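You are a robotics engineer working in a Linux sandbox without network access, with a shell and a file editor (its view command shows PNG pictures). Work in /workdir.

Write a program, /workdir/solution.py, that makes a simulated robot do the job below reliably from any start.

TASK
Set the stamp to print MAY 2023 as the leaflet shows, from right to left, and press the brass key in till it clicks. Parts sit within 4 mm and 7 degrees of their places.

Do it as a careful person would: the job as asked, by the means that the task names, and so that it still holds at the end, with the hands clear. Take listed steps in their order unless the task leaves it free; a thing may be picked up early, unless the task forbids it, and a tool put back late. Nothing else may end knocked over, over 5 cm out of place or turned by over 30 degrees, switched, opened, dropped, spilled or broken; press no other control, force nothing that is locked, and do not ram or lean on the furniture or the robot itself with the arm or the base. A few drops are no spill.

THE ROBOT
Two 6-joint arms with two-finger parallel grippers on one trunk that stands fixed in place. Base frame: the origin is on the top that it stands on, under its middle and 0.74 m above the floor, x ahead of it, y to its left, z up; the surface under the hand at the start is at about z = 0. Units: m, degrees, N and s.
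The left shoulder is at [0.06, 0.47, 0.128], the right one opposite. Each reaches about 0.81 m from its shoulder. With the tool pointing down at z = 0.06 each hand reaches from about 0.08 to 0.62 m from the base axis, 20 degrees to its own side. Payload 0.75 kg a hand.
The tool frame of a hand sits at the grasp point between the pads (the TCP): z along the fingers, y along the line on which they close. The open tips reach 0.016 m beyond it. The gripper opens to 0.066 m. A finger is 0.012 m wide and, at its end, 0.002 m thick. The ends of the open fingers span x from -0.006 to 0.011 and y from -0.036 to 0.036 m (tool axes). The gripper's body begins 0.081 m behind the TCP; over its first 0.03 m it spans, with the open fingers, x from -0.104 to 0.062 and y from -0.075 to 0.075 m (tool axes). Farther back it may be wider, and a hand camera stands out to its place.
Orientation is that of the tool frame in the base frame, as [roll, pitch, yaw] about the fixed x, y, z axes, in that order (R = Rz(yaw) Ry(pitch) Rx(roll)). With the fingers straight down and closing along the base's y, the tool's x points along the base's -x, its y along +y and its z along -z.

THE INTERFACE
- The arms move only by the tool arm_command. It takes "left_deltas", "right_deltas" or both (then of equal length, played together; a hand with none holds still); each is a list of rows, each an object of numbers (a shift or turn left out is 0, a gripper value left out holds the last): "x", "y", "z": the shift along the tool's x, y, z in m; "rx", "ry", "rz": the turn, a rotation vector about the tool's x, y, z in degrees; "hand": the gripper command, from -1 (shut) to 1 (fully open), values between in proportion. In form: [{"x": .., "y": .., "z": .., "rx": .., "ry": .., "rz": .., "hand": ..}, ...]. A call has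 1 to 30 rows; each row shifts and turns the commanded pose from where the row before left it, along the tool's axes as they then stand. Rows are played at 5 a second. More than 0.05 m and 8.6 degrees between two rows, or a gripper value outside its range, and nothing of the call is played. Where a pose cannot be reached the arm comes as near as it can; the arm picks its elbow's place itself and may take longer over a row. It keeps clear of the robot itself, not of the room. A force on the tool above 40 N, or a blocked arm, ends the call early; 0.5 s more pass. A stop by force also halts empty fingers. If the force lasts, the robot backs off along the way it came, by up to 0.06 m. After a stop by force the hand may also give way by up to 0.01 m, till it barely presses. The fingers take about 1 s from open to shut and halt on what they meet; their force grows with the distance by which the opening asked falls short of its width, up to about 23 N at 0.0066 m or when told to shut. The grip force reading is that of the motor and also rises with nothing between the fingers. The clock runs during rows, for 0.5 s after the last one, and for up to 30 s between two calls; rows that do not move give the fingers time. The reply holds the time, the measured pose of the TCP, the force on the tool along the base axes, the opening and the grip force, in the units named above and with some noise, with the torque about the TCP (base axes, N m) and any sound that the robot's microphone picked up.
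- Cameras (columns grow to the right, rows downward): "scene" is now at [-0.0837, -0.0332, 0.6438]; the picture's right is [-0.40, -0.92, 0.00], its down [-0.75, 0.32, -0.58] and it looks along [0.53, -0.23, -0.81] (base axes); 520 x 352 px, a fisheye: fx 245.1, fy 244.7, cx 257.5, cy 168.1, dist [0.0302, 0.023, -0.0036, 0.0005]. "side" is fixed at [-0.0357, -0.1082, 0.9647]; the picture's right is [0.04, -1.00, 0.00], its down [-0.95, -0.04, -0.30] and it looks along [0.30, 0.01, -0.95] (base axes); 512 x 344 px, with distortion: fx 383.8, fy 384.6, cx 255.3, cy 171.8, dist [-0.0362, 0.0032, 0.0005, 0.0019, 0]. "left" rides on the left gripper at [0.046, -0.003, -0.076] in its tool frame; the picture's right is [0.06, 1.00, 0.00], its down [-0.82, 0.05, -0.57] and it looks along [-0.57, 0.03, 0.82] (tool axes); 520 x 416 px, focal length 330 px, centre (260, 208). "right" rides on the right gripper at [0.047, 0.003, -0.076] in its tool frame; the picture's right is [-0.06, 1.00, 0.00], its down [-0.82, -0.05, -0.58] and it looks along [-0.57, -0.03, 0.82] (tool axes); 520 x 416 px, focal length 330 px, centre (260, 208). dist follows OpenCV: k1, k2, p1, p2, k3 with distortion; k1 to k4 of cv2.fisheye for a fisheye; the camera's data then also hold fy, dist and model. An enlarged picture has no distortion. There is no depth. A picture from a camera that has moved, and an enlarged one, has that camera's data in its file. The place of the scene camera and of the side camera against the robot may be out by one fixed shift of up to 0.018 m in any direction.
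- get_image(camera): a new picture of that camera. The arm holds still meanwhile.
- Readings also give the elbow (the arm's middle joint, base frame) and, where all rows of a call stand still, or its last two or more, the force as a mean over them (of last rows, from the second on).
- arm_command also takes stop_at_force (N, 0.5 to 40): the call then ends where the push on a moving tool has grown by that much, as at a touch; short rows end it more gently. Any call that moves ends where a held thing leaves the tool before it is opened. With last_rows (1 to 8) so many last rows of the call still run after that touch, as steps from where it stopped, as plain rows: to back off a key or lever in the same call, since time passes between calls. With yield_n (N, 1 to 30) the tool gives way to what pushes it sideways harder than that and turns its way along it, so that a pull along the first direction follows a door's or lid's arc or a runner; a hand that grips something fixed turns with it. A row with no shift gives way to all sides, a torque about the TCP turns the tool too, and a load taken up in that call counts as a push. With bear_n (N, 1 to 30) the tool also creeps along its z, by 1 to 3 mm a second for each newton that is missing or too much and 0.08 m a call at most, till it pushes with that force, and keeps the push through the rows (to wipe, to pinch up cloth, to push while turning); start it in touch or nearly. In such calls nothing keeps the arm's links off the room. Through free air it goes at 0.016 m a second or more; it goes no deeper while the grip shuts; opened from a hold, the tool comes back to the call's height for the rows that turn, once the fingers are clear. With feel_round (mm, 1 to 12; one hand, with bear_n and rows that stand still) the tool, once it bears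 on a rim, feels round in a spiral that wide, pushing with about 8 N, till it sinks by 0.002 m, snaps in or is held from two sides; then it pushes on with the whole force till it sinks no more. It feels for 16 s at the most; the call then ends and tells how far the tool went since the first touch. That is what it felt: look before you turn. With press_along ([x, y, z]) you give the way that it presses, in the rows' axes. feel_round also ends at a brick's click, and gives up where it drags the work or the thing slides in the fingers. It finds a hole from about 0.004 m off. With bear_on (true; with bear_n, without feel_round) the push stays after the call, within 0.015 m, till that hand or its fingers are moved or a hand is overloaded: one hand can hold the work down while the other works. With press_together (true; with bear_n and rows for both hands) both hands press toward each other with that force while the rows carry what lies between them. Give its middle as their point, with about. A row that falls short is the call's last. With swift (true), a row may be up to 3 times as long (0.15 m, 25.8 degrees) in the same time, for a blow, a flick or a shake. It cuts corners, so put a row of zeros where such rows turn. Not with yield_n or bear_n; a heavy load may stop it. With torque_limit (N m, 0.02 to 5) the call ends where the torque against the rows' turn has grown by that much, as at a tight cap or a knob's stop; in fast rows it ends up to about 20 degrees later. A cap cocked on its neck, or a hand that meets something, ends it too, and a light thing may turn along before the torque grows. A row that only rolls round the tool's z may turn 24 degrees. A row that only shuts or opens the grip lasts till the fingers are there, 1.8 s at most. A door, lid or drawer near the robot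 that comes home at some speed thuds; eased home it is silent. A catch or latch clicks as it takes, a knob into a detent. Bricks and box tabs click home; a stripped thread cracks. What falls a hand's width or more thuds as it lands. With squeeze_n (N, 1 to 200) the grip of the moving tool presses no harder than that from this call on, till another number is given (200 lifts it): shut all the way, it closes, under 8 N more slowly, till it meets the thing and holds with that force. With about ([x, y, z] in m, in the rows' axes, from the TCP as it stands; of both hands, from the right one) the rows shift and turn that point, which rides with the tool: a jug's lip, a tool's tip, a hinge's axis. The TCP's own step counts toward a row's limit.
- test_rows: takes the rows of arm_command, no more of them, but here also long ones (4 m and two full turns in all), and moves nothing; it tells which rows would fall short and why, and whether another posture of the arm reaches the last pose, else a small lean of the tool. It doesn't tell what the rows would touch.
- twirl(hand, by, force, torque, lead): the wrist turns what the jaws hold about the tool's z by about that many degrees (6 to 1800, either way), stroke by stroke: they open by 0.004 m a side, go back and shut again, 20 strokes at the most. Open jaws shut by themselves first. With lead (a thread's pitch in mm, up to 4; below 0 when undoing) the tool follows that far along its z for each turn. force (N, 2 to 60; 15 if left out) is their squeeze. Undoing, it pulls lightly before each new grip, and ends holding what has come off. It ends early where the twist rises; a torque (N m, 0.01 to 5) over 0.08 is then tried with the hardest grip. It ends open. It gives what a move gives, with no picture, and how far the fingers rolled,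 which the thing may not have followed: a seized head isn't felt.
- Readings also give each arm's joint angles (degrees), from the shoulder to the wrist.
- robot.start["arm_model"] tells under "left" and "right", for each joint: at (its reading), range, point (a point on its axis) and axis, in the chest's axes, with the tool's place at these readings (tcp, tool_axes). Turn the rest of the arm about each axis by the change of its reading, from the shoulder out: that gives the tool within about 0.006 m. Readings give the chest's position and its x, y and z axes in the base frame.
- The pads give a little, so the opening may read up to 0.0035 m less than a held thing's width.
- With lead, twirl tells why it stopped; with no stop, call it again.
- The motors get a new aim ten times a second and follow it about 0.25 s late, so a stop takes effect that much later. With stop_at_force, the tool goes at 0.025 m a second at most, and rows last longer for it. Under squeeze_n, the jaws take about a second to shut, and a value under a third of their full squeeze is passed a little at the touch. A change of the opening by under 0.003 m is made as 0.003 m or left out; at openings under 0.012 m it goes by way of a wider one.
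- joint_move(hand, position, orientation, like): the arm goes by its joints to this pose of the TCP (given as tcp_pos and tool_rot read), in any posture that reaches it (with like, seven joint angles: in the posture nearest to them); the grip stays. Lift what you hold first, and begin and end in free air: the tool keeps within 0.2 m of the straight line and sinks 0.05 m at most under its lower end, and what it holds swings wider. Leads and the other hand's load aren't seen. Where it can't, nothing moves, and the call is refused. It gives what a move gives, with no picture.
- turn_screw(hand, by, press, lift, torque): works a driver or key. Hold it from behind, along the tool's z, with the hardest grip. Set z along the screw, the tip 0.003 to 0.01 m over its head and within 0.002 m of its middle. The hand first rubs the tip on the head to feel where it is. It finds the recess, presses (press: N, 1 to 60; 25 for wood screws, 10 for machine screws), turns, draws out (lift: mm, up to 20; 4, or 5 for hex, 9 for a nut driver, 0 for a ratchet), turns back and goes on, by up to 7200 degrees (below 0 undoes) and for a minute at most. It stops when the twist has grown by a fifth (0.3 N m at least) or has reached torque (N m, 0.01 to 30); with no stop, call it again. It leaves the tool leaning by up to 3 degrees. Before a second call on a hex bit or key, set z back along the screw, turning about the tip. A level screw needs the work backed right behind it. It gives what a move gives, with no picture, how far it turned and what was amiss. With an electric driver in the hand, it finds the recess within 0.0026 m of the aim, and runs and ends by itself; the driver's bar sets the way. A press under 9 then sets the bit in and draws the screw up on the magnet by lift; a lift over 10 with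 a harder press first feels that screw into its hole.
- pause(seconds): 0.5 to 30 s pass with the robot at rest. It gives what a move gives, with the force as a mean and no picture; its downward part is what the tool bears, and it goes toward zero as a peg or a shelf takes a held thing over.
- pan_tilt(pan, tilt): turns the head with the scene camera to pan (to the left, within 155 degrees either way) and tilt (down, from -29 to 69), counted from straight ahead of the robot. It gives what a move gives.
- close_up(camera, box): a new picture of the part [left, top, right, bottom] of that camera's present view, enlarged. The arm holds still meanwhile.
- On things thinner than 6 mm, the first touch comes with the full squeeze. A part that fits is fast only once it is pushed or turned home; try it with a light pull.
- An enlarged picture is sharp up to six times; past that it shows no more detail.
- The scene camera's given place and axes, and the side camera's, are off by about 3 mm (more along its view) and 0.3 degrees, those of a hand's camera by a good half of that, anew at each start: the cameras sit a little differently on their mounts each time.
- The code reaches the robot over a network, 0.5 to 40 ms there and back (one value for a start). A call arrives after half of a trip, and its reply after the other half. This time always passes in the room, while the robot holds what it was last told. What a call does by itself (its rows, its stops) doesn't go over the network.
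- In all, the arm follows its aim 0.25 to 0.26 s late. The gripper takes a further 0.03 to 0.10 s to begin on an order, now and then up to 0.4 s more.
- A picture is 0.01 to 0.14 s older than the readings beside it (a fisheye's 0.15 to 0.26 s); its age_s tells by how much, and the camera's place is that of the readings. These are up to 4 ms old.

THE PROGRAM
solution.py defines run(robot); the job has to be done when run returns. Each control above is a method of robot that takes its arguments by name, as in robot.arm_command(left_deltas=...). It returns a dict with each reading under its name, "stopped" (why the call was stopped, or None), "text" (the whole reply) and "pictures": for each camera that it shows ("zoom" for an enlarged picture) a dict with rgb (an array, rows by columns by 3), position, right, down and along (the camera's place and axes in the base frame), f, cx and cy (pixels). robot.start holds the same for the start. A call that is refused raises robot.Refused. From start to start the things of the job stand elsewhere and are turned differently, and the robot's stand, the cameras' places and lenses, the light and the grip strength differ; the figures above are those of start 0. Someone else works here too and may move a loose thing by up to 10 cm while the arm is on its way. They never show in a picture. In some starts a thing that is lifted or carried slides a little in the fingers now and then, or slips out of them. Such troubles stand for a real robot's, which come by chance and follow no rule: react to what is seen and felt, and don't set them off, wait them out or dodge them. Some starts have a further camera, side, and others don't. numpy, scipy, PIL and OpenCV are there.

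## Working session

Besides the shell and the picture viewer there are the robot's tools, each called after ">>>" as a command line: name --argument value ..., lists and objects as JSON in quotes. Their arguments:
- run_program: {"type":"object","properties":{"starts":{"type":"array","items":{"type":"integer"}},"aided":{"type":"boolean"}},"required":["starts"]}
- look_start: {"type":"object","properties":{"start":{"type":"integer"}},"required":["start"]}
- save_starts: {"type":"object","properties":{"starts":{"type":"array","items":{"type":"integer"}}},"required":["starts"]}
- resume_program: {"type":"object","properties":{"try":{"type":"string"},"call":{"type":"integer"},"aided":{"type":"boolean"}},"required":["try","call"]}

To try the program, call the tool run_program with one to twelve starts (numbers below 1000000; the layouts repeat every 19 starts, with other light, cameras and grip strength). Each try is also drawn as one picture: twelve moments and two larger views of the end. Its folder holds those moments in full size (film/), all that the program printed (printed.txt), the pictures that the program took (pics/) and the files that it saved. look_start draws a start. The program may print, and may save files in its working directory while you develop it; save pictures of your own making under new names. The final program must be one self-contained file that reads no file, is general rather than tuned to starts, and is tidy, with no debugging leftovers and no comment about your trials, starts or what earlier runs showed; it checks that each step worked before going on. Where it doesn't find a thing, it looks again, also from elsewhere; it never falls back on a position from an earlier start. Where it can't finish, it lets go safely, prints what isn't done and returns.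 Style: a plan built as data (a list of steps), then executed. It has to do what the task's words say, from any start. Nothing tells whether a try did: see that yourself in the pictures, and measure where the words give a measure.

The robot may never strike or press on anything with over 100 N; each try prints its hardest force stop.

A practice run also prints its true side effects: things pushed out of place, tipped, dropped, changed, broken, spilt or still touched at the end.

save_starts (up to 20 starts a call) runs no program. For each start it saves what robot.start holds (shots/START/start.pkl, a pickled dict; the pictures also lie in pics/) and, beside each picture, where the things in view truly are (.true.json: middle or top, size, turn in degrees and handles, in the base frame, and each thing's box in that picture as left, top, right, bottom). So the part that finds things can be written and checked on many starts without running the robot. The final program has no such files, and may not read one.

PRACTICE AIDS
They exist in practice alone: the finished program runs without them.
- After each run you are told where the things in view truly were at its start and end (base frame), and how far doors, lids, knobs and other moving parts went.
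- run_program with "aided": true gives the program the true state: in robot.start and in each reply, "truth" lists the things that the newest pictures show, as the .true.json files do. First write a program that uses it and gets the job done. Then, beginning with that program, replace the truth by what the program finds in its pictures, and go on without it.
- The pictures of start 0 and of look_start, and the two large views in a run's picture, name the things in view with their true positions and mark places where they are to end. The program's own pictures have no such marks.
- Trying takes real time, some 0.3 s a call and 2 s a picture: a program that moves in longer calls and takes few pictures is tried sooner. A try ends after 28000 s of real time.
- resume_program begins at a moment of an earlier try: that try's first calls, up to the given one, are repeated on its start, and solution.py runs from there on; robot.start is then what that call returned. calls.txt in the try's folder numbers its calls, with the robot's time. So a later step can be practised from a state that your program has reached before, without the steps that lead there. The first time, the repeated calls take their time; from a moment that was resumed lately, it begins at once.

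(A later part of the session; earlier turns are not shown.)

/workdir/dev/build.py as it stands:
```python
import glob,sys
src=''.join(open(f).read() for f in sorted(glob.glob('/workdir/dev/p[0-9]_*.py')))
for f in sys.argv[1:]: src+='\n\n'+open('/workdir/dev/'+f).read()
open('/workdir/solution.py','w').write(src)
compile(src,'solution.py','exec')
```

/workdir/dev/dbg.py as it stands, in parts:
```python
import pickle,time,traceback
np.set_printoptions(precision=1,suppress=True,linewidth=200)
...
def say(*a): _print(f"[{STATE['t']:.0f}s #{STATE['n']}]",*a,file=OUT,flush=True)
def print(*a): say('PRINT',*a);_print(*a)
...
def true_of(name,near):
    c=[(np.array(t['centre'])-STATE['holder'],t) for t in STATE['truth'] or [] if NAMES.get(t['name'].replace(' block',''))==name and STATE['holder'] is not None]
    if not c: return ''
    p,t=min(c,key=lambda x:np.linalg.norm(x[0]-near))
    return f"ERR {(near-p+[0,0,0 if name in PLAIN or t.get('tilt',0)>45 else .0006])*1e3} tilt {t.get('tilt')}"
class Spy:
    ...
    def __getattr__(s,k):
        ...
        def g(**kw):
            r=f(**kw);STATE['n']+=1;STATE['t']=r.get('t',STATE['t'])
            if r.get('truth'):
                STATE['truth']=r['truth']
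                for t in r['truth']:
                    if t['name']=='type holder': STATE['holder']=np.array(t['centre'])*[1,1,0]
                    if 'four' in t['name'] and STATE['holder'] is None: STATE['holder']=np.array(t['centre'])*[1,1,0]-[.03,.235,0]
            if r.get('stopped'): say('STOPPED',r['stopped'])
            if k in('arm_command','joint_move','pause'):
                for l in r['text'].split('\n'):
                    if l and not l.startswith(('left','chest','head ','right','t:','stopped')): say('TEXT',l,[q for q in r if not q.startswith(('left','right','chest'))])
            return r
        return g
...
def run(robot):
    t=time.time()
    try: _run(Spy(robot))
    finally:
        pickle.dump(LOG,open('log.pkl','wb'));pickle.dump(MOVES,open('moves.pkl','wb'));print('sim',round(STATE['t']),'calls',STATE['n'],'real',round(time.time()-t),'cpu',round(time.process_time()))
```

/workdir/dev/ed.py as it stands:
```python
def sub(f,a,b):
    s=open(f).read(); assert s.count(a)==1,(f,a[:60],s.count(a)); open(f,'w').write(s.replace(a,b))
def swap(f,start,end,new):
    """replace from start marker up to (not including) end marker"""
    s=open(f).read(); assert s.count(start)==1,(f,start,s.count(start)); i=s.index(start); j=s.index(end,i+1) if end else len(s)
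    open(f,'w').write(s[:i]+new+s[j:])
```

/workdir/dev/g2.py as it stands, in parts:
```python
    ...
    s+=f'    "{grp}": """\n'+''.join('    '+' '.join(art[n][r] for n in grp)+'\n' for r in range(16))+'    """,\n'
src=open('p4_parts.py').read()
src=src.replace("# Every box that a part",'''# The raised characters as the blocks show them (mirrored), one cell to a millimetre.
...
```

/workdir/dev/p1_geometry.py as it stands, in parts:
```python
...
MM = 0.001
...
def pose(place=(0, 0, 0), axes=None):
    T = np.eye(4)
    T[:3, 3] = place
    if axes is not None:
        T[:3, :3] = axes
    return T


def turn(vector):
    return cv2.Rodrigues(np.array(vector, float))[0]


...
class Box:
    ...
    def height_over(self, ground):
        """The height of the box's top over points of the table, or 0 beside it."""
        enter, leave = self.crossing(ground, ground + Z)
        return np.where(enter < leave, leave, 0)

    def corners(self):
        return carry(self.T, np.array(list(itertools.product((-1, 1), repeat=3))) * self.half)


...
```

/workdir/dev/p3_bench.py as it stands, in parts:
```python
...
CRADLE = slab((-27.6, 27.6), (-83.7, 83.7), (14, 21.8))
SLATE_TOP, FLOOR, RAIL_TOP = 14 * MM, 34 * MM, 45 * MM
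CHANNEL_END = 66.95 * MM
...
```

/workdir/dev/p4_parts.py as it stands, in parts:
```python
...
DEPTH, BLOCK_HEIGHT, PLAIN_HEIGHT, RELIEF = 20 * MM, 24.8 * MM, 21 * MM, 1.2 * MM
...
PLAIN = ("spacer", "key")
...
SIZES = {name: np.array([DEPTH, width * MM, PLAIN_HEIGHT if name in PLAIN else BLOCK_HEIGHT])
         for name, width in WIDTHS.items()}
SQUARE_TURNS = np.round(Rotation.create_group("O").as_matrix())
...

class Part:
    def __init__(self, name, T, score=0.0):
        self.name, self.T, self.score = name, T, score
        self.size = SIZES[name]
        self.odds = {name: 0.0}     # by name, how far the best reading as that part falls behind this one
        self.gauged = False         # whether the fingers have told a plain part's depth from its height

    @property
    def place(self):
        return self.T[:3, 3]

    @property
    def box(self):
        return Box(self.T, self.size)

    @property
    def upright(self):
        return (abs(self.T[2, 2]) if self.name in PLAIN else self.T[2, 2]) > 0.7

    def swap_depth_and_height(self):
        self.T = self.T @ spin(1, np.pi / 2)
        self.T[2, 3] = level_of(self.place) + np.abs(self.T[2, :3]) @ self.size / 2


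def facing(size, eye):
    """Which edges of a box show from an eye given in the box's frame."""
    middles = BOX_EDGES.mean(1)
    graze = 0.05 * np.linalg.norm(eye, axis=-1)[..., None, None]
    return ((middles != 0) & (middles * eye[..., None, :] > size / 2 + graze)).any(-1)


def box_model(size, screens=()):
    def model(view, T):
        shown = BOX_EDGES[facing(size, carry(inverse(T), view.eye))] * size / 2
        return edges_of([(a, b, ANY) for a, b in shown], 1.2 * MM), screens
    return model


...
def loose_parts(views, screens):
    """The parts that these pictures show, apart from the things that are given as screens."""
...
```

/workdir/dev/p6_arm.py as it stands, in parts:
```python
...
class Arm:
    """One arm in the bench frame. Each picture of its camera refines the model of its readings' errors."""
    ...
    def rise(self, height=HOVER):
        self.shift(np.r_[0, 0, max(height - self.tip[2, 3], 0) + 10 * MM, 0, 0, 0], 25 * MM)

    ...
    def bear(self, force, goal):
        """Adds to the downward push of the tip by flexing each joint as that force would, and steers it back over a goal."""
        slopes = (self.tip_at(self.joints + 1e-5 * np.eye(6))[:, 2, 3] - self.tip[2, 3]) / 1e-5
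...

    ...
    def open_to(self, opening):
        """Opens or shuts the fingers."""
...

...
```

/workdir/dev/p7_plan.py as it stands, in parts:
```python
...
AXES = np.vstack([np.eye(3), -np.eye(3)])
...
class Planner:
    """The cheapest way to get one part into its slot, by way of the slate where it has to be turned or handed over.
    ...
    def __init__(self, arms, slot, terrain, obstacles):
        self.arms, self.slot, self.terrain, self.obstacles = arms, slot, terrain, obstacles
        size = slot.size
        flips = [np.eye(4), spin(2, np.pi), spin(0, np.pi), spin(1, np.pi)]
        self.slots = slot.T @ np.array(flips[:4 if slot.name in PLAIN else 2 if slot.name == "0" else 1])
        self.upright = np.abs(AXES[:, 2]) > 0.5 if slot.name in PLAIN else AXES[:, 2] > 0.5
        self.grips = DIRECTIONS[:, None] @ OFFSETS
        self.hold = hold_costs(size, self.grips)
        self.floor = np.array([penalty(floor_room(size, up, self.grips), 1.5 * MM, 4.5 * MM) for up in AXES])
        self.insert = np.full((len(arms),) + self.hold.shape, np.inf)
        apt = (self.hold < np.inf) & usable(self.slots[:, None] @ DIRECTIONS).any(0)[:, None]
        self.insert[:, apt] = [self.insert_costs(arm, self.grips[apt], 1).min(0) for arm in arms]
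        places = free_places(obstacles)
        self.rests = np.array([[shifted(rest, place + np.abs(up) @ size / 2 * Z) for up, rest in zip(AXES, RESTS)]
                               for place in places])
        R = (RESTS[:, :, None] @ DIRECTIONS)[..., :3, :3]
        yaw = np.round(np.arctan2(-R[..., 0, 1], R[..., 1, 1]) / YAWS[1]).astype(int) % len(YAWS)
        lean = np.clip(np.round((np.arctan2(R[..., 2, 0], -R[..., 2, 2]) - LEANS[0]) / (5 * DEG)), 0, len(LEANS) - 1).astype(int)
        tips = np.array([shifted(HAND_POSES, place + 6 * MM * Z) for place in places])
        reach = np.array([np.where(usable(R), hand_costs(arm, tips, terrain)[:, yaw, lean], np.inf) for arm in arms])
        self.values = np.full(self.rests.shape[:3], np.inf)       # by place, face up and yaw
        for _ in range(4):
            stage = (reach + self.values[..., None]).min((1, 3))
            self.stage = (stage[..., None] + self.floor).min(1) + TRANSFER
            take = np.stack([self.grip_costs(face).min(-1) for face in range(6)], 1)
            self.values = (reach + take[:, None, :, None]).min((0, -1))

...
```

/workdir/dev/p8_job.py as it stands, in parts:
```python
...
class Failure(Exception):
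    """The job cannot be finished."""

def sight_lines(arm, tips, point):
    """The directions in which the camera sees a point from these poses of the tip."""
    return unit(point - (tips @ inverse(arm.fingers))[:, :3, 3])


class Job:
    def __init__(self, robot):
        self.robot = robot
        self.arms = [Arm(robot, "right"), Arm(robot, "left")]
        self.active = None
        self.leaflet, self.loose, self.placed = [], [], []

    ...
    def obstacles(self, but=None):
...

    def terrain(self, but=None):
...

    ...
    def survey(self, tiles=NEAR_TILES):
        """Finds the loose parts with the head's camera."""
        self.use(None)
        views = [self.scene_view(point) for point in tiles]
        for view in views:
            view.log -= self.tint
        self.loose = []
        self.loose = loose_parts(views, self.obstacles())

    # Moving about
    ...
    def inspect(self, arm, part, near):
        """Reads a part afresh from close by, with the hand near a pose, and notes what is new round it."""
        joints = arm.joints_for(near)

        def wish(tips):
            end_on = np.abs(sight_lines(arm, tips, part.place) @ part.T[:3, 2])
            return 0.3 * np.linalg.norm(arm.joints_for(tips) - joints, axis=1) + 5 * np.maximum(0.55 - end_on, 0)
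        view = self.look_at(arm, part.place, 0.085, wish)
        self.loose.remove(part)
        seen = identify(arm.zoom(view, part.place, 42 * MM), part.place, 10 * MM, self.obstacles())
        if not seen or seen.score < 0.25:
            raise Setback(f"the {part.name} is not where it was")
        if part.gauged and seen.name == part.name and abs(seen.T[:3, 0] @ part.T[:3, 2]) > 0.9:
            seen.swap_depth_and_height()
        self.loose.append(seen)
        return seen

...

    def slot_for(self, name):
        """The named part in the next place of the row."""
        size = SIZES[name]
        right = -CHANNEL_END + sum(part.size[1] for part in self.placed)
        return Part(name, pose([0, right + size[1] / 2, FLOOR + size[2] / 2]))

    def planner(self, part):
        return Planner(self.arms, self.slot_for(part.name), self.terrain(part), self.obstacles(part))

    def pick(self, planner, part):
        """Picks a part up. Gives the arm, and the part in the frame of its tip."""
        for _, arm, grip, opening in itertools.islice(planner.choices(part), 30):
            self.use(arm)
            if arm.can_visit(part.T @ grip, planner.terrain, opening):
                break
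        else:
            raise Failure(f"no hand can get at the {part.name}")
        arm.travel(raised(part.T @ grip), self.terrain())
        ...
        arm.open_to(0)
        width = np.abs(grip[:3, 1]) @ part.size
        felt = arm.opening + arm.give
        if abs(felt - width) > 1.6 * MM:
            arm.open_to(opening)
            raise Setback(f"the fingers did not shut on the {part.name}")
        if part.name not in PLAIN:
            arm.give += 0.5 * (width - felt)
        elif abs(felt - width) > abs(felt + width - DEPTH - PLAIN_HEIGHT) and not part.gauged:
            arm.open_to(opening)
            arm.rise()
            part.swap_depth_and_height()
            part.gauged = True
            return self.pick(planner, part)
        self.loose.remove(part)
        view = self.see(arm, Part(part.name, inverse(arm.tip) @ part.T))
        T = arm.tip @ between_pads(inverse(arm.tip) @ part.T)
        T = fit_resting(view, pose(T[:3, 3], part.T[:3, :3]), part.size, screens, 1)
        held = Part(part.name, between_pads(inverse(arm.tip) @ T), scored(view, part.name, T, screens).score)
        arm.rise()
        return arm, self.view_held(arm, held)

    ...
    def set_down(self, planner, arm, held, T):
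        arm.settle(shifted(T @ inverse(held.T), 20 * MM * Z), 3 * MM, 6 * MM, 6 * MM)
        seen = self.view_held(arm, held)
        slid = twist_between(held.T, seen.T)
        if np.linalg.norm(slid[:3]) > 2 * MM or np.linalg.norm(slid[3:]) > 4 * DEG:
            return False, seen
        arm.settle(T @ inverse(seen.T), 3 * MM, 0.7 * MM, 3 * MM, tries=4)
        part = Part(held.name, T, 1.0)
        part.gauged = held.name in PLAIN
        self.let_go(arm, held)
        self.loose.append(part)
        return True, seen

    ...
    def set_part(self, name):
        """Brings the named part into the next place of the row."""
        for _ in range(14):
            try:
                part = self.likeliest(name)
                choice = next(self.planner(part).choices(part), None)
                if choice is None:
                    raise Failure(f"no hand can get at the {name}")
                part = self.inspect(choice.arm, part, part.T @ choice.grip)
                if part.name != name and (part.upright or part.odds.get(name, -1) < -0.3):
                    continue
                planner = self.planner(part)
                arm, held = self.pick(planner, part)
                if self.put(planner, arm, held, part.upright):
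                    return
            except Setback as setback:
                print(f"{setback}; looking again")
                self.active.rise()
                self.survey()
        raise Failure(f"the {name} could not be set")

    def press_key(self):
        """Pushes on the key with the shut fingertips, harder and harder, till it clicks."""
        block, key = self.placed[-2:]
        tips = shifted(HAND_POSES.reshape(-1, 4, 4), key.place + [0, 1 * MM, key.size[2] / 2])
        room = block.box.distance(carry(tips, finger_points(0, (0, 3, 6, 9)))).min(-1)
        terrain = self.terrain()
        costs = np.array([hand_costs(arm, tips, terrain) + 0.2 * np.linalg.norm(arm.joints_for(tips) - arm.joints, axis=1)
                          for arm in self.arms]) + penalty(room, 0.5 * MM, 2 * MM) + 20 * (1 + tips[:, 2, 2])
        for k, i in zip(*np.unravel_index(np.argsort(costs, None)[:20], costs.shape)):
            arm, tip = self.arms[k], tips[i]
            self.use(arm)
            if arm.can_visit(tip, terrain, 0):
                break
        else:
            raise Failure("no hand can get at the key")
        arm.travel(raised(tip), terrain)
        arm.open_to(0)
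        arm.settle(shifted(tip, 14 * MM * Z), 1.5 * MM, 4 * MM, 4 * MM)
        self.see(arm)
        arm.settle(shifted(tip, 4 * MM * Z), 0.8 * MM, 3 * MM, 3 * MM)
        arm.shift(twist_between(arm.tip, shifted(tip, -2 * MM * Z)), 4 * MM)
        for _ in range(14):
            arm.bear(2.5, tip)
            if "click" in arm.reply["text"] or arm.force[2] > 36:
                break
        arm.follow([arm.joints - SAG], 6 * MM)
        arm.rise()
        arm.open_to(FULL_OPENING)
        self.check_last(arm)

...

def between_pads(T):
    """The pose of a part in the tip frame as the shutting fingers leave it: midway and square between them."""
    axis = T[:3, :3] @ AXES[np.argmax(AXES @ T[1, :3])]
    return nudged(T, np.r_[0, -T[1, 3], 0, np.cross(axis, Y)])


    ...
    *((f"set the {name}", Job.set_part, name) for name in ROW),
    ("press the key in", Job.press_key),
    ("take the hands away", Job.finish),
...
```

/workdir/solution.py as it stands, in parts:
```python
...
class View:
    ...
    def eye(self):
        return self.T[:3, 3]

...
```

```bash
cd /workdir/dev; python3 - <<'E'
from ed import *
swap('p4_parts.py','class Part:','def facing(','''class Part:
    def __init__(self, name, T, score=0.0):
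        self.name, self.T, self.score = name, T, score
        self.size = SIZES[name]
        self.odds = {name: 0.0}     # by name, how far the best reading as that part falls behind this one
        self.handled = False        # whether the fingers have shown which way round it is
        self.reversible = name in PLAIN     # whether either end will do for its top

    @property
    def place(self):
        return self.T[:3, 3]

    @property
    def box(self):
        return Box(self.T, self.size)

    @property
    def upright(self):
        return (abs(self.T[2, 2]) if self.reversible else self.T[2, 2]) > 0.7

    def reorient(self, R):
        """Takes the part, still resting where it is, to be turned by R in its own frame."""
        lowest = self.box.corners()[:, 2].min()
        self.T = self.T @ pose(axes=R)
        self.T[2, 3] += lowest - self.box.corners()[:, 2].min()

    def recall(self, earlier):
        """A plain part looks the same several ways round: it keeps the way in which the fingers left it."""
        if self.name in PLAIN and earlier.name == self.name and earlier.handled:
            turns = SQUARE_TURNS[SQUARE_TURNS[:, 1, 1] != 0]
            likeness = (self.T[:3, :3] @ turns * earlier.T[:3, :3]).sum((1, 2))
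            if likeness.max() > 2.2:
                self.reorient(turns[likeness.argmax()])
                self.handled, self.reversible = True, earlier.reversible


''')
sub('p7_plan.py','''self.slots = slot.T @ np.array(flips[:4 if slot.name in PLAIN else 2 if slot.name == "0" else 1])
        self.upright = np.abs(AXES[:, 2]) > 0.5 if slot.name in PLAIN else AXES[:, 2] > 0.5''','''self.slots = slot.T @ np.array(flips[:4 if slot.reversible else 2 if slot.name in ("0", *PLAIN) else 1])
        self.upright = (np.abs(AXES[:, 2]) if slot.reversible else AXES[:, 2]) > 0.5''')
f='p8_job.py'
sub(f,'''def sight_lines(''','''class Listener:
    """The robot, with a note of what its microphone picks up in any call."""

    def __init__(self, robot):
        self.robot, self.start, self.sounds = robot, robot.start, ""

    def __getattr__(self, control):
        def call(**arguments):
            reply = getattr(self.robot, control)(**arguments)
            self.sounds += str(reply.get("heard", ""))
            return reply
        return call

    @property
    def clicked(self):
        return "snap" in self.sounds or "click" in self.sounds


def sight_lines(''')
sub(f,'''        self.robot = robot
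        self.arms = [Arm(robot, "right"), Arm(robot, "left")]''','''        self.robot = Listener(robot)
        self.arms = [Arm(self.robot, "right"), Arm(self.robot, "left")]''')
sub(f,'''        self.loose = []
        self.loose = loose_parts(views, self.obstacles())
''','''        earlier, self.loose = self.loose, [part for part in self.loose if on_holder(part)]
        self.loose += loose_parts(views, self.obstacles())
        for part, before in itertools.product(self.loose, earlier):
            part.recall(before)
''')
sub(f,'''        if part.gauged and seen.name == part.name and abs(seen.T[:3, 0] @ part.T[:3, 2]) > 0.9:
            seen.swap_depth_and_height()
''','''        seen.recall(part)
''')
swap(f,'    def slot_for(','    def pick(','''    def planner(self, part):
        """Plans the way of a part to the next place of the row."""
        right = -CHANNEL_END + sum(other.size[1] for other in self.placed)
        slot = Part(part.name, pose([0, right + part.size[1] / 2, FLOOR + part.size[2] / 2]))
        slot.reversible = part.reversible
        return Planner(self.arms, slot, self.terrain(part), self.obstacles(part))

''')
sub(f,'''        elif abs(felt - width) > abs(felt + width - DEPTH - PLAIN_HEIGHT) and not part.gauged:
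            arm.open_to(opening)
            arm.rise()
            part.swap_depth_and_height()
            part.gauged = True
''','''        elif abs(felt - width) > abs(felt + width - DEPTH - PLAIN_HEIGHT) + 0.2 * MM:
            arm.open_to(opening)
            arm.rise()
            part.reorient(turn(np.pi / 2 * Y))
''')
sub(f,'''        part.gauged = held.name in PLAIN
''','''        part.handled, part.reversible = True, planner.slot.reversible
''')
sub(f,'''                part = self.inspect(choice.arm, part, part.T @ choice.grip)
''','''                if not on_holder(part):
                    part = self.inspect(choice.arm, part, part.T @ choice.grip)
''')
sub(f,'''        """Brings the named part into the next place of the row."""
''','''        """Brings the named part into the next place of the row."""
        self.robot.sounds = ""
''')
swap(f,'    def press_key(','        block, key = self','''    def lock(self):
        """Presses the key in. Its ends look alike but it latches only one way up: if it does not click, it is turned over."""
        for _ in range(4):
            for _ in range(2):
                if not self.robot.clicked:
                    self.press_key()
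            if self.robot.clicked:
                return
            print("The key does not click; turning it over")
            key = self.placed.pop()
            key.reorient(turn(np.pi * X) if key.T[2, 2] > 0 else np.eye(3))
            key.handled, key.reversible, key.score = True, False, 1.0
            self.loose.append(key)
            self.set_part("key")
        raise Failure("the key does not click")

    def press_key(self):
        """Pushes on the key with the shut fingertips, harder and harder, till it clicks."""
''')
sub(f,'''        for _ in range(14):
            arm.bear(2.5, tip)
            if "click" in arm.reply["text"] or arm.force[2] > 36:
                break
''','''        for _ in range(10):
            arm.bear(2.5, tip)
            if self.robot.clicked or arm.force[2] > 29:
                break
''')
sub(f,'("press the key in", Job.press_key)','("press the key in", Job.lock)')
sub(f,'''def between_pads(''','''def on_holder(part):
    return CRADLE.height_over(part.place[None] * [1, 1, 0])[0] > 0


def between_pads(''')
E
cat > x1.py <<'E'
def _planner(self,part):
    slot=Part(part.name,pose([0,58.05*MM,FLOOR+10.5*MM]));slot.reversible=part.reversible
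    return Planner(self.arms, slot, self.terrain(part), self.obstacles(part))
_planner.__name__='planner';Job.planner=_planner
def _key(self):
    self.placed.append(Part('3',pose([0,45.05*MM,FLOOR+12.4*MM])));self.set_part('key')
_key.__name__='key_only';Job.key_only=_key
PLAN=PLAN[:4]+[("key",Job.key_only),("press",Job.lock),("away",Job.finish)]
E
python3 - <<'E'
from ed import *
sub('/workdir/dev/dbg.py',"tilt {t.get('tilt')}\"","tilt {t.get('tilt')} yaw {t.get('yaw')}\"")
sub('/workdir/dev/dbg.py',"if k in('arm_command','joint_move','pause'):\n                for l in r['text'].split('\\n'):\n                    if l and not l.startswith(('left','chest','head ','right','t:','stopped')): say('TEXT',l,[q for q in r if not q.startswith(('left','right','chest'))])","if r.get('heard'): say('HEARD',k,r['heard'])")
sub('/workdir/dev/dbg.py',"'cpu',round(time.process_time()))","'cpu',round(time.process_time()),'MB',resource.getrusage(0).ru_maxrss//1024)")
sub('/workdir/dev/dbg.py',"import pickle,time,traceback","import pickle,time,traceback,resource")
E
python3 build.py x1.py dbg.py
```

```text
(no output)
```

>>> run_program --starts '[2,7,9,1,3,6]' --aided true

```text
start 2: the program ran to its end; ended at 434 s after 382 calls; force stops 0; side effects: none; picture: runs/025_start2/film.png
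truly, at the start (base frame, m): letter m block middle [0.365, -0.089, 0.027], turned -43.0 degrees; letter a block middle [0.19, 0.231, 0.009], turned -80.0 degrees; letter y block middle [0.398, -0.051, 0.027], turned -171.0 degrees; blank spacer middle [0.266, 0.262, 0.005], turned 177.0 degrees; figure two block middle [0.189, -0.126, 0.013], turned 41.0 degrees; figure zero block middle [0.433, 0.027, 0.027], turned 161.0 degrees; figure two block middle [0.254, -0.117, 0.027], turned -75.0 degrees; figure three block middle [0.222, -0.188, 0.027], turned 67.0 degrees; locking key middle [0.308, -0.126, 0.021], turned -61.0 degrees; letter j block middle [0.39, -0.205, 0.027], turned -89.0 degrees; letter n block middle [0.33, -0.205, 0.027], turned -91.0 degrees; type holder middle [0.3, -0.025, 0.03], turned -90.0 degrees; typesetting slate middle [0.33, -0.025, 0.011], turned -90.0 degrees; letter u block middle [0.27, 0.21, 0.027], turned -88.0 degrees; figure four block middle [0.33, 0.21, 0.027], turned -92.0 degrees; stamp leaflet middle [0.598, 0.011, 0.133], turned -91.0 degrees
truly, at the end (base frame, m): letter m block middle [0.365, -0.089, 0.027], turned -43.0 degrees; letter a block middle [0.19, 0.231, 0.009], turned -80.0 degrees; letter y block middle [0.398, -0.051, 0.027], turned -171.0 degrees; blank spacer middle [0.266, 0.262, 0.005], turned 177.0 degrees; figure two block middle [0.189, -0.126, 0.013], turned 41.0 degrees; figure zero block middle [0.433, 0.027, 0.027], turned 161.0 degrees; figure two block middle [0.254, -0.117, 0.027], turned -75.0 degrees; figure three block middle [0.222, -0.188, 0.027], turned 67.0 degrees; locking key middle [0.3, 0.035, 0.045], turned -91.0 degrees; letter u block middle [0.27, 0.21, 0.027],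 turned -88.0 degrees; figure four block middle [0.33, 0.21, 0.027], turned -92.0 degrees; letter n block middle [0.33, -0.205, 0.027], turned -91.0 degrees; red ink pad lid middle [0.175, 0.647, 0.008], turned -73.0 degrees; letter j block middle [0.39, -0.205, 0.027], turned -89.0 degrees; ink pad block middle [0.26, 0.722, 0.013], turned -90.0 degrees; blue ink pad lid middle [0.175, 0.722, 0.008], turned -88.0 degrees
The key does not click; turning it over
The stamp is set to MAY 2023 and locked.
sim 434 calls 382 real 784 cpu 56 MB 381

start 7: the program ran to its end; ended at 562 s after 443 calls; force stops 0; side effects: none; picture: runs/025_start7/film.png
truly, at the start (base frame, m): letter m block middle [0.411, 0.152, 0.027], turned 123.0 degrees; letter a block middle [0.385, -0.103, 0.027], turned -82.0 degrees; letter y block middle [0.338, -0.16, 0.027], turned -10.0 degrees; blank spacer middle [0.297, 0.11, 0.025], turned -134.0 degrees; figure two block middle [0.18, -0.069, 0.007], turned -95.0 degrees; figure zero block middle [0.466, -0.115, 0.01], turned -61.0 degrees; figure two block middle [0.365, 0.159, 0.027], turned 159.0 degrees; figure three block middle [0.437, 0.107, 0.027], turned -28.0 degrees; locking key middle [0.185, -0.155, 0.007], turned 89.0 degrees; letter n block middle [0.33, -0.205, 0.027], turned -91.0 degrees; letter j block middle [0.39, -0.205, 0.027], turned -89.0 degrees; figure four block middle [0.33, 0.21, 0.027], turned -92.0 degrees; letter u block middle [0.27, 0.21, 0.027], turned -88.0 degrees; type holder middle [0.3, -0.025, 0.03], turned -90.0 degrees; typesetting slate middle [0.33, -0.025, 0.011], turned -90.0 degrees; stamp leaflet middle [0.597, 0.012, 0.133], turned -93.0 degrees
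truly, at the end (base frame, m): letter m block middle [0.411, 0.152, 0.027], turned 123.0 degrees; letter a block middle [0.385, -0.103, 0.027], turned -82.0 degrees; letter y block middle [0.338, -0.16, 0.027], turned -10.0 degrees; blank spacer middle [0.297, 0.11, 0.025], turned -134.0 degrees; figure two block middle [0.18, -0.069, 0.007], turned -95.0 degrees; figure zero block middle [0.466, -0.115, 0.01], turned -61.0 degrees; figure two block middle [0.365, 0.159, 0.027], turned 159.0 degrees; figure three block middle [0.437, 0.107, 0.027], turned -29.0 degrees; locking key middle [0.3, 0.034, 0.045], turned -90.0 degrees; letter u block middle [0.27, 0.21, 0.027], turned -88.0 degrees; letter n block middle [0.33, -0.205, 0.027], turned -91.0 degrees; figure four block middle [0.33, 0.21, 0.027], turned -92.0 degrees; red ink pad lid middle [0.175, 0.647, 0.008], turned -73.0 degrees; letter j block middle [0.39, -0.205, 0.027], turned -89.0 degrees; ink pad block middle [0.26, 0.722, 0.013], turned -90.0 degrees; blue ink pad lid middle [0.175, 0.722, 0.008], turned -88.0 degrees
The key does not click; turning it over
the key is not where it was; looking again
the key is not where it was; looking again
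The stamp is set to MAY 2023 and locked.
sim 562 calls 443 real 1018 cpu 118 MB 384

start 9: the program ran to its end; ended at 2249 s after 1740 calls; force stops 0; side effects: none; picture: runs/025_start9/film.png
truly, at the start (base frame, m): letter m block middle [0.146, 0.235, 0.011], turned -22.0 degrees; letter a block middle [0.381, 0.159, 0.027], turned -179.0 degrees; letter y block middle [0.144, -0.111, 0.013], turned -123.0 degrees; blank spacer middle [0.363, -0.036, 0.025], turned 127.0 degrees; figure two block middle [0.273, -0.245, 0.027], turned -167.0 degrees; figure zero block middle [0.348, -0.122, 0.027], turned 144.0 degrees; figure two block middle [0.383, 0.042, 0.027], turned 114.0 degrees; figure three block middle [0.204, 0.01, 0.027], turned -76.0 degrees; locking key middle [0.183, -0.089, 0.021], turned 157.0 degrees; figure four block middle [0.28, 0.21, 0.027], turned -92.0 degrees; type holder middle [0.25, -0.025, 0.03], turned -90.0 degrees; typesetting slate middle [0.28, -0.025, 0.011], turned -90.0 degrees; letter u block middle [0.22, 0.21, 0.027], turned -88.0 degrees; stamp leaflet middle [0.538, -0.048, 0.133], turned -98.0 degrees; letter n block middle [0.28, -0.205, 0.027], turned -91.0 degrees; letter j block middle [0.34, -0.205, 0.027], turned -89.0 degrees
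truly, at the end (base frame, m): letter m block middle [0.146, 0.235, 0.011], turned -22.0 degrees; letter a block middle [0.381, 0.16, 0.027], turned -179.0 degrees; letter y block middle [0.144, -0.111, 0.013], turned -123.0 degrees; blank spacer middle [0.363, -0.035, 0.025], turned 127.0 degrees; figure two block middle [0.273, -0.244, 0.027], turned -167.0 degrees; figure zero block middle [0.348, -0.121, 0.027], turned 144.0 degrees; figure two block middle [0.383, 0.043, 0.027], turned 114.0 degrees; figure three block middle [0.204, 0.011, 0.027], turned -76.0 degrees; locking key middle [0.265, 0.029, 0.056], turned -91.0 degrees; figure four block middle [0.28, 0.211, 0.027], turned -92.0 degrees; letter u block middle [0.22, 0.211, 0.027], turned -88.0 degrees; letter n block middle [0.28, -0.204, 0.027], turned -91.0 degrees; letter j block middle [0.34, -0.204, 0.027], turned -89.0 degrees; red ink pad lid middle [0.125, 0.647, 0.008], turned -73.0 degrees; ink pad block middle [0.21, 0.722, 0.013], turned -90.0 degrees; cloth middle [0.386, 0.725, 0.019], its own corners [[0.466, 0.715, 0.001], [0.422, 0.634, 0.003], [0.278, 0.659, 0.022], [0.411, 0.782, 0.003]], 23% lying open
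The key does not click; turning it over
The key does not click; turning it over
the key is not where it was; looking again
the key is not where it was; looking again
the key is not where it was; looking again
the key is not where it was; looking again
the key is not where it was; looking again
the key is not where it was; looking again
the key is not where it was; looking again
the key is not where it was; looking again
the key is not where it was; looking again
the key is not where it was; looking again
the key is not where it was; looking again
the key is not where it was; looking again
the key is not where it was; looking again
the key is not where it was; looking again
Stopped: the key could not be set. Not done: press, away.
sim 2249 calls 1740 real 4487 cpu 587 MB 394

start 1: the program ran to its end; ended at 396 s after 239 calls; force stops 1, the hardest at 40 N; side effects: type lock is still touched; picture: runs/025_start1/film.png
truly, at the start (base frame, m): letter m block middle [0.329, 0.049, 0.027], turned -128.0 degrees; letter a block middle [0.158, -0.142, 0.027], turned -30.0 degrees; letter y block middle [0.121, -0.17, 0.027], turned 22.0 degrees; blank spacer middle [0.315, 0.152, 0.025], turned -7.0 degrees; figure two block middle [0.219, 0.122, 0.027], turned -84.0 degrees; figure zero block middle [0.082, 0.061, 0.007], turned 40.0 degrees; figure two block middle [0.248, 0.066, 0.027], turned 158.0 degrees; figure three block middle [0.284, 0.123, 0.027], turned 69.0 degrees; locking key middle [0.259, -0.312, 0.01], turned -87.0 degrees; letter j block middle [0.29, -0.205, 0.027], turned -89.0 degrees; letter n block middle [0.23, -0.205, 0.027], turned -91.0 degrees; stamp leaflet middle [0.458, -0.037, 0.133], turned -89.0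 degrees; type holder middle [0.2, -0.025, 0.03], turned -90.0 degrees; typesetting slate middle [0.23, -0.025, 0.011], turned -90.0 degrees; figure four block middle [0.23, 0.21, 0.027], turned -92.0 degrees; letter u block middle [0.17, 0.21, 0.027], turned -88.0 degrees
truly, at the end (base frame, m): letter m block middle [0.329, 0.049, 0.027], turned -128.0 degrees; letter a block middle [0.158, -0.142, 0.027], turned -30.0 degrees; letter y block middle [0.121, -0.17, 0.027], turned 22.0 degrees; blank spacer middle [0.315, 0.152, 0.025], turned -7.0 degrees; figure two block middle [0.219, 0.122, 0.027], turned -84.0 degrees; figure zero block middle [0.082, 0.061, 0.007], turned 40.0 degrees; figure two block middle [0.248, 0.066, 0.027], turned 157.0 degrees; figure three block middle [0.284, 0.123, 0.027], turned 69.0 degrees; locking key middle [0.271, -0.44, 0.273], turned 148.0 degrees; letter j block middle [0.29, -0.205, 0.027], turned -89.0 degrees; figure four block middle [0.23, 0.21, 0.027], turned -92.0 degrees; letter n block middle [0.23, -0.205, 0.027], turned -91.0 degrees; letter u block middle [0.17, 0.21, 0.027], turned -88.0 degrees; cloth middle [0.336, 0.725, 0.019], its own corners [[0.416, 0.715, 0.001], [0.372, 0.634, 0.003], [0.228, 0.659, 0.022], [0.361, 0.782, 0.003]], 23% lying open; ink pad block middle [0.16, 0.722, 0.013], turned -90.0 degrees
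the key is not where it was; looking again
the key is not where it was; looking again
the right arm was stopped: stopped in row 11 (right hand): the force on the tool passed its limit at 40 N (the readings are from after the stop); the commanded pose is now the measured one; looking again
Stopped: no key is to be seen. Not done: key, press, away.
sim 334 calls 239 real 854 cpu 257 MB 375

start 3: the program ran to its end; ended at 408 s after 322 calls; force stops 1, the hardest at 40 N; side effects: none; picture: runs/025_start3/film.png
truly, at the start (base frame, m): letter m block middle [0.202, -0.08, 0.013], turned 156.0 degrees; letter a block middle [0.424, 0.168, 0.027], turned 141.0 degrees; letter y block middle [0.432, 0.001, 0.027], turned -129.0 degrees; blank spacer middle [0.408, -0.11, 0.025], turned -17.0 degrees; figure two block middle [0.319, -0.323, 0.013], turned -123.0 degrees; figure zero block middle [0.379, 0.01, 0.027], turned -17.0 degrees; figure two block middle [0.379, -0.047, 0.027], turned 81.0 degrees; figure three block middle [0.465, -0.193, 0.01], turned -70.0 degrees; locking key middle [0.222, -0.205, 0.021], turned 154.0 degrees; letter n block middle [0.33, -0.205, 0.027], turned -91.0 degrees; letter j block middle [0.39, -0.205, 0.027], turned -89.0 degrees; figure four block middle [0.33, 0.21, 0.027], turned -92.0 degrees; cloth middle [0.436, 0.725, 0.019], its own corners [[0.516, 0.715, 0.001], [0.472, 0.634, 0.003], [0.328, 0.659, 0.022], [0.461, 0.782, 0.003]], 23% lying open; letter u block middle [0.27, 0.21, 0.027], turned -88.0 degrees; red ink pad lid middle [0.175, 0.647, 0.008], turned -73.0 degrees; ink pad block middle [0.26, 0.722, 0.013], turned -90.0 degrees
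truly, at the end (base frame, m): letter m block middle [0.202, -0.08, 0.013], turned 156.0 degrees; letter a block middle [0.424, 0.168, 0.027], turned 141.0 degrees; letter y block middle [0.432, 0.001, 0.027], turned -129.0 degrees; blank spacer middle [0.408, -0.11, 0.025], turned -17.0 degrees; figure two block middle [0.319, -0.323, 0.013], turned -123.0 degrees; figure zero block middle [0.379, 0.01, 0.027], turned -17.0 degrees; figure two block middle [0.379, -0.047, 0.027], turned 81.0 degrees; figure three block middle [0.465, -0.193, 0.01], turned -70.0 degrees; locking key middle [0.3, 0.032, 0.045], turned -90.0 degrees; type holder middle [0.3, -0.025, 0.03], turned -90.0 degrees; typesetting slate middle [0.33, -0.025, 0.011], turned -90.0 degrees; letter u block middle [0.27, 0.21, 0.027], turned -88.0 degrees; figure four block middle [0.33, 0.21, 0.027], turned -92.0 degrees; letter n block middle [0.33, -0.205, 0.027], turned -91.0 degrees; letter j block middle [0.39, -0.205, 0.027], turned -89.0 degrees; stamp leaflet middle [0.597, -0.035, 0.133], turned -92.0 degrees
The key does not click; turning it over
Stopped: the left arm was stopped: stopped in row 3 (left hand): the force on the tool passed its limit at 40 N (the readings are from after the stop); the commanded pose is now the measured one. Not done: press, away.
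sim 408 calls 322 real 702 cpu 65 MB 388

start 6: the program ran to its end; ended at 373 s after 257 calls; force stops 0; side effects: pressed on wallx- with the arm or base; picture: runs/025_start6/film.png
truly, at the start (base frame, m): letter m block middle [0.331, 0.135, 0.027], turned 30.0 degrees; letter a block middle [0.093, 0.089, 0.009], turned -4.0 degrees; letter y block middle [0.137, -0.353, 0.013], turned -100.0 degrees; blank spacer middle [0.268, 0.102, 0.025], turned -157.0 degrees; figure two block middle [0.176, 0.115, 0.027], turned -162.0 degrees; figure zero block middle [0.33, 0.053, 0.027], turned 138.0 degrees; figure two block middle [0.27, 0.207, 0.027], turned -172.0 degrees; figure three block middle [0.307, -0.094, 0.027], turned -147.0 degrees; locking key middle [0.227, -0.331, 0.007], turned 12.0 degrees; stamp leaflet middle [0.502, -0.001, 0.133], turned -89.0 degrees; letter j block middle [0.29, -0.205, 0.027], turned -89.0 degrees; letter n block middle [0.23, -0.205, 0.027], turned -91.0 degrees; figure four block middle [0.23, 0.21, 0.027], turned -92.0 degrees; type holder middle [0.2, -0.025, 0.03], turned -90.0 degrees; typesetting slate middle [0.23, -0.025, 0.011], turned -90.0 degrees; letter u block middle [0.17, 0.21, 0.027], turned -88.0 degrees
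truly, at the end (base frame, m): letter m block middle [0.331, 0.135, 0.027], turned 30.0 degrees; letter a block middle [0.093, 0.089, 0.009], turned -4.0 degrees; letter y block middle [0.137, -0.353, 0.013], turned -100.0 degrees; blank spacer middle [0.268, 0.102, 0.025], turned -157.0 degrees; figure two block middle [0.176, 0.115, 0.027], turned -162.0 degrees; figure zero block middle [0.33, 0.053, 0.027], turned 138.0 degrees; figure two block middle [0.27, 0.207, 0.027], turned -172.0 degrees; figure three block middle [0.307, -0.094, 0.027], turned -147.0 degrees; locking key middle [0.227, -0.331, 0.007], turned 12.0 degrees; figure four block middle [0.23, 0.21, 0.027], turned -92.0 degrees; letter j block middle [0.29, -0.205, 0.027], turned -89.0 degrees; letter n block middle [0.23, -0.205, 0.027], turned -91.0 degrees; letter u block middle [0.17, 0.21, 0.027], turned -88.0 degrees; cloth middle [0.336, 0.725, 0.019], its own corners [[0.416, 0.715, 0.001], [0.372, 0.634, 0.003], [0.228, 0.659, 0.022], [0.361, 0.782, 0.003]], 23% lying open; ink pad block middle [0.16, 0.722, 0.013], turned -90.0 degrees
the right arm was stopped: stopped in row 8 (right hand): the arm was blocked (upper arm on something outside); the commanded pose is now the measured one; looking again
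the right arm was stopped: stopped in row 8 (right hand): the arm was blocked (upper arm on something outside); the commanded pose is now the measured one; looking again
the right arm was stopped: stopped in row 8 (right hand): the arm was blocked (upper arm on something outside); the commanded pose is now the measured one; looking again
the right arm was stopped: stopped in row 8 (right hand): the arm was blocked (upper arm on something outside); the commanded pose is now the measured one; looking again
the right arm was stopped: stopped in row 8 (right hand): the arm was blocked (upper arm on something outside); the commanded pose is now the measured one; looking again
the right arm was stopped: stopped in row 8 (right hand): the arm was blocked (upper arm on something outside); the commanded pose is now the measured one; looking again
the right arm was stopped: stopped in row 8 (right hand): the arm was blocked (upper arm on something outside); the commanded pose is now the measured one; looking again
the right arm was stopped: stopped in row 8 (right hand): the arm was blocked (upper arm on something outside); the commanded pose is now the measured one; looking again
the right arm was stopped: stopped in row 8 (right hand): the arm was blocked (upper arm on something outside); the commanded pose is now the measured one; looking again
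the right arm was stopped: stopped in row 8 (right hand): the arm was blocked (upper arm on something outside); the commanded pose is now the measured one; looking again
the right arm was stopped: stopped in row 8 (right hand): the arm was blocked (upper arm on something outside); the commanded pose is now the measured one; looking again
the right arm was stopped: stopped in row 8 (right hand): the arm was blocked (upper arm on something outside); the commanded pose is now the measured one; looking again
the right arm was stopped: stopped in row 8 (right hand): the arm was blocked (upper arm on something outside); the commanded pose is now the measured one; looking again
the right arm was stopped: stopped in row 8 (right hand): the arm was blocked (upper arm on something outside); the commanded pose is now the measured one; looking again
Stopped: the key could not be set. Not done: key, press, away.
sim 373 calls 257 real 821 cpu 218 MB 335
```

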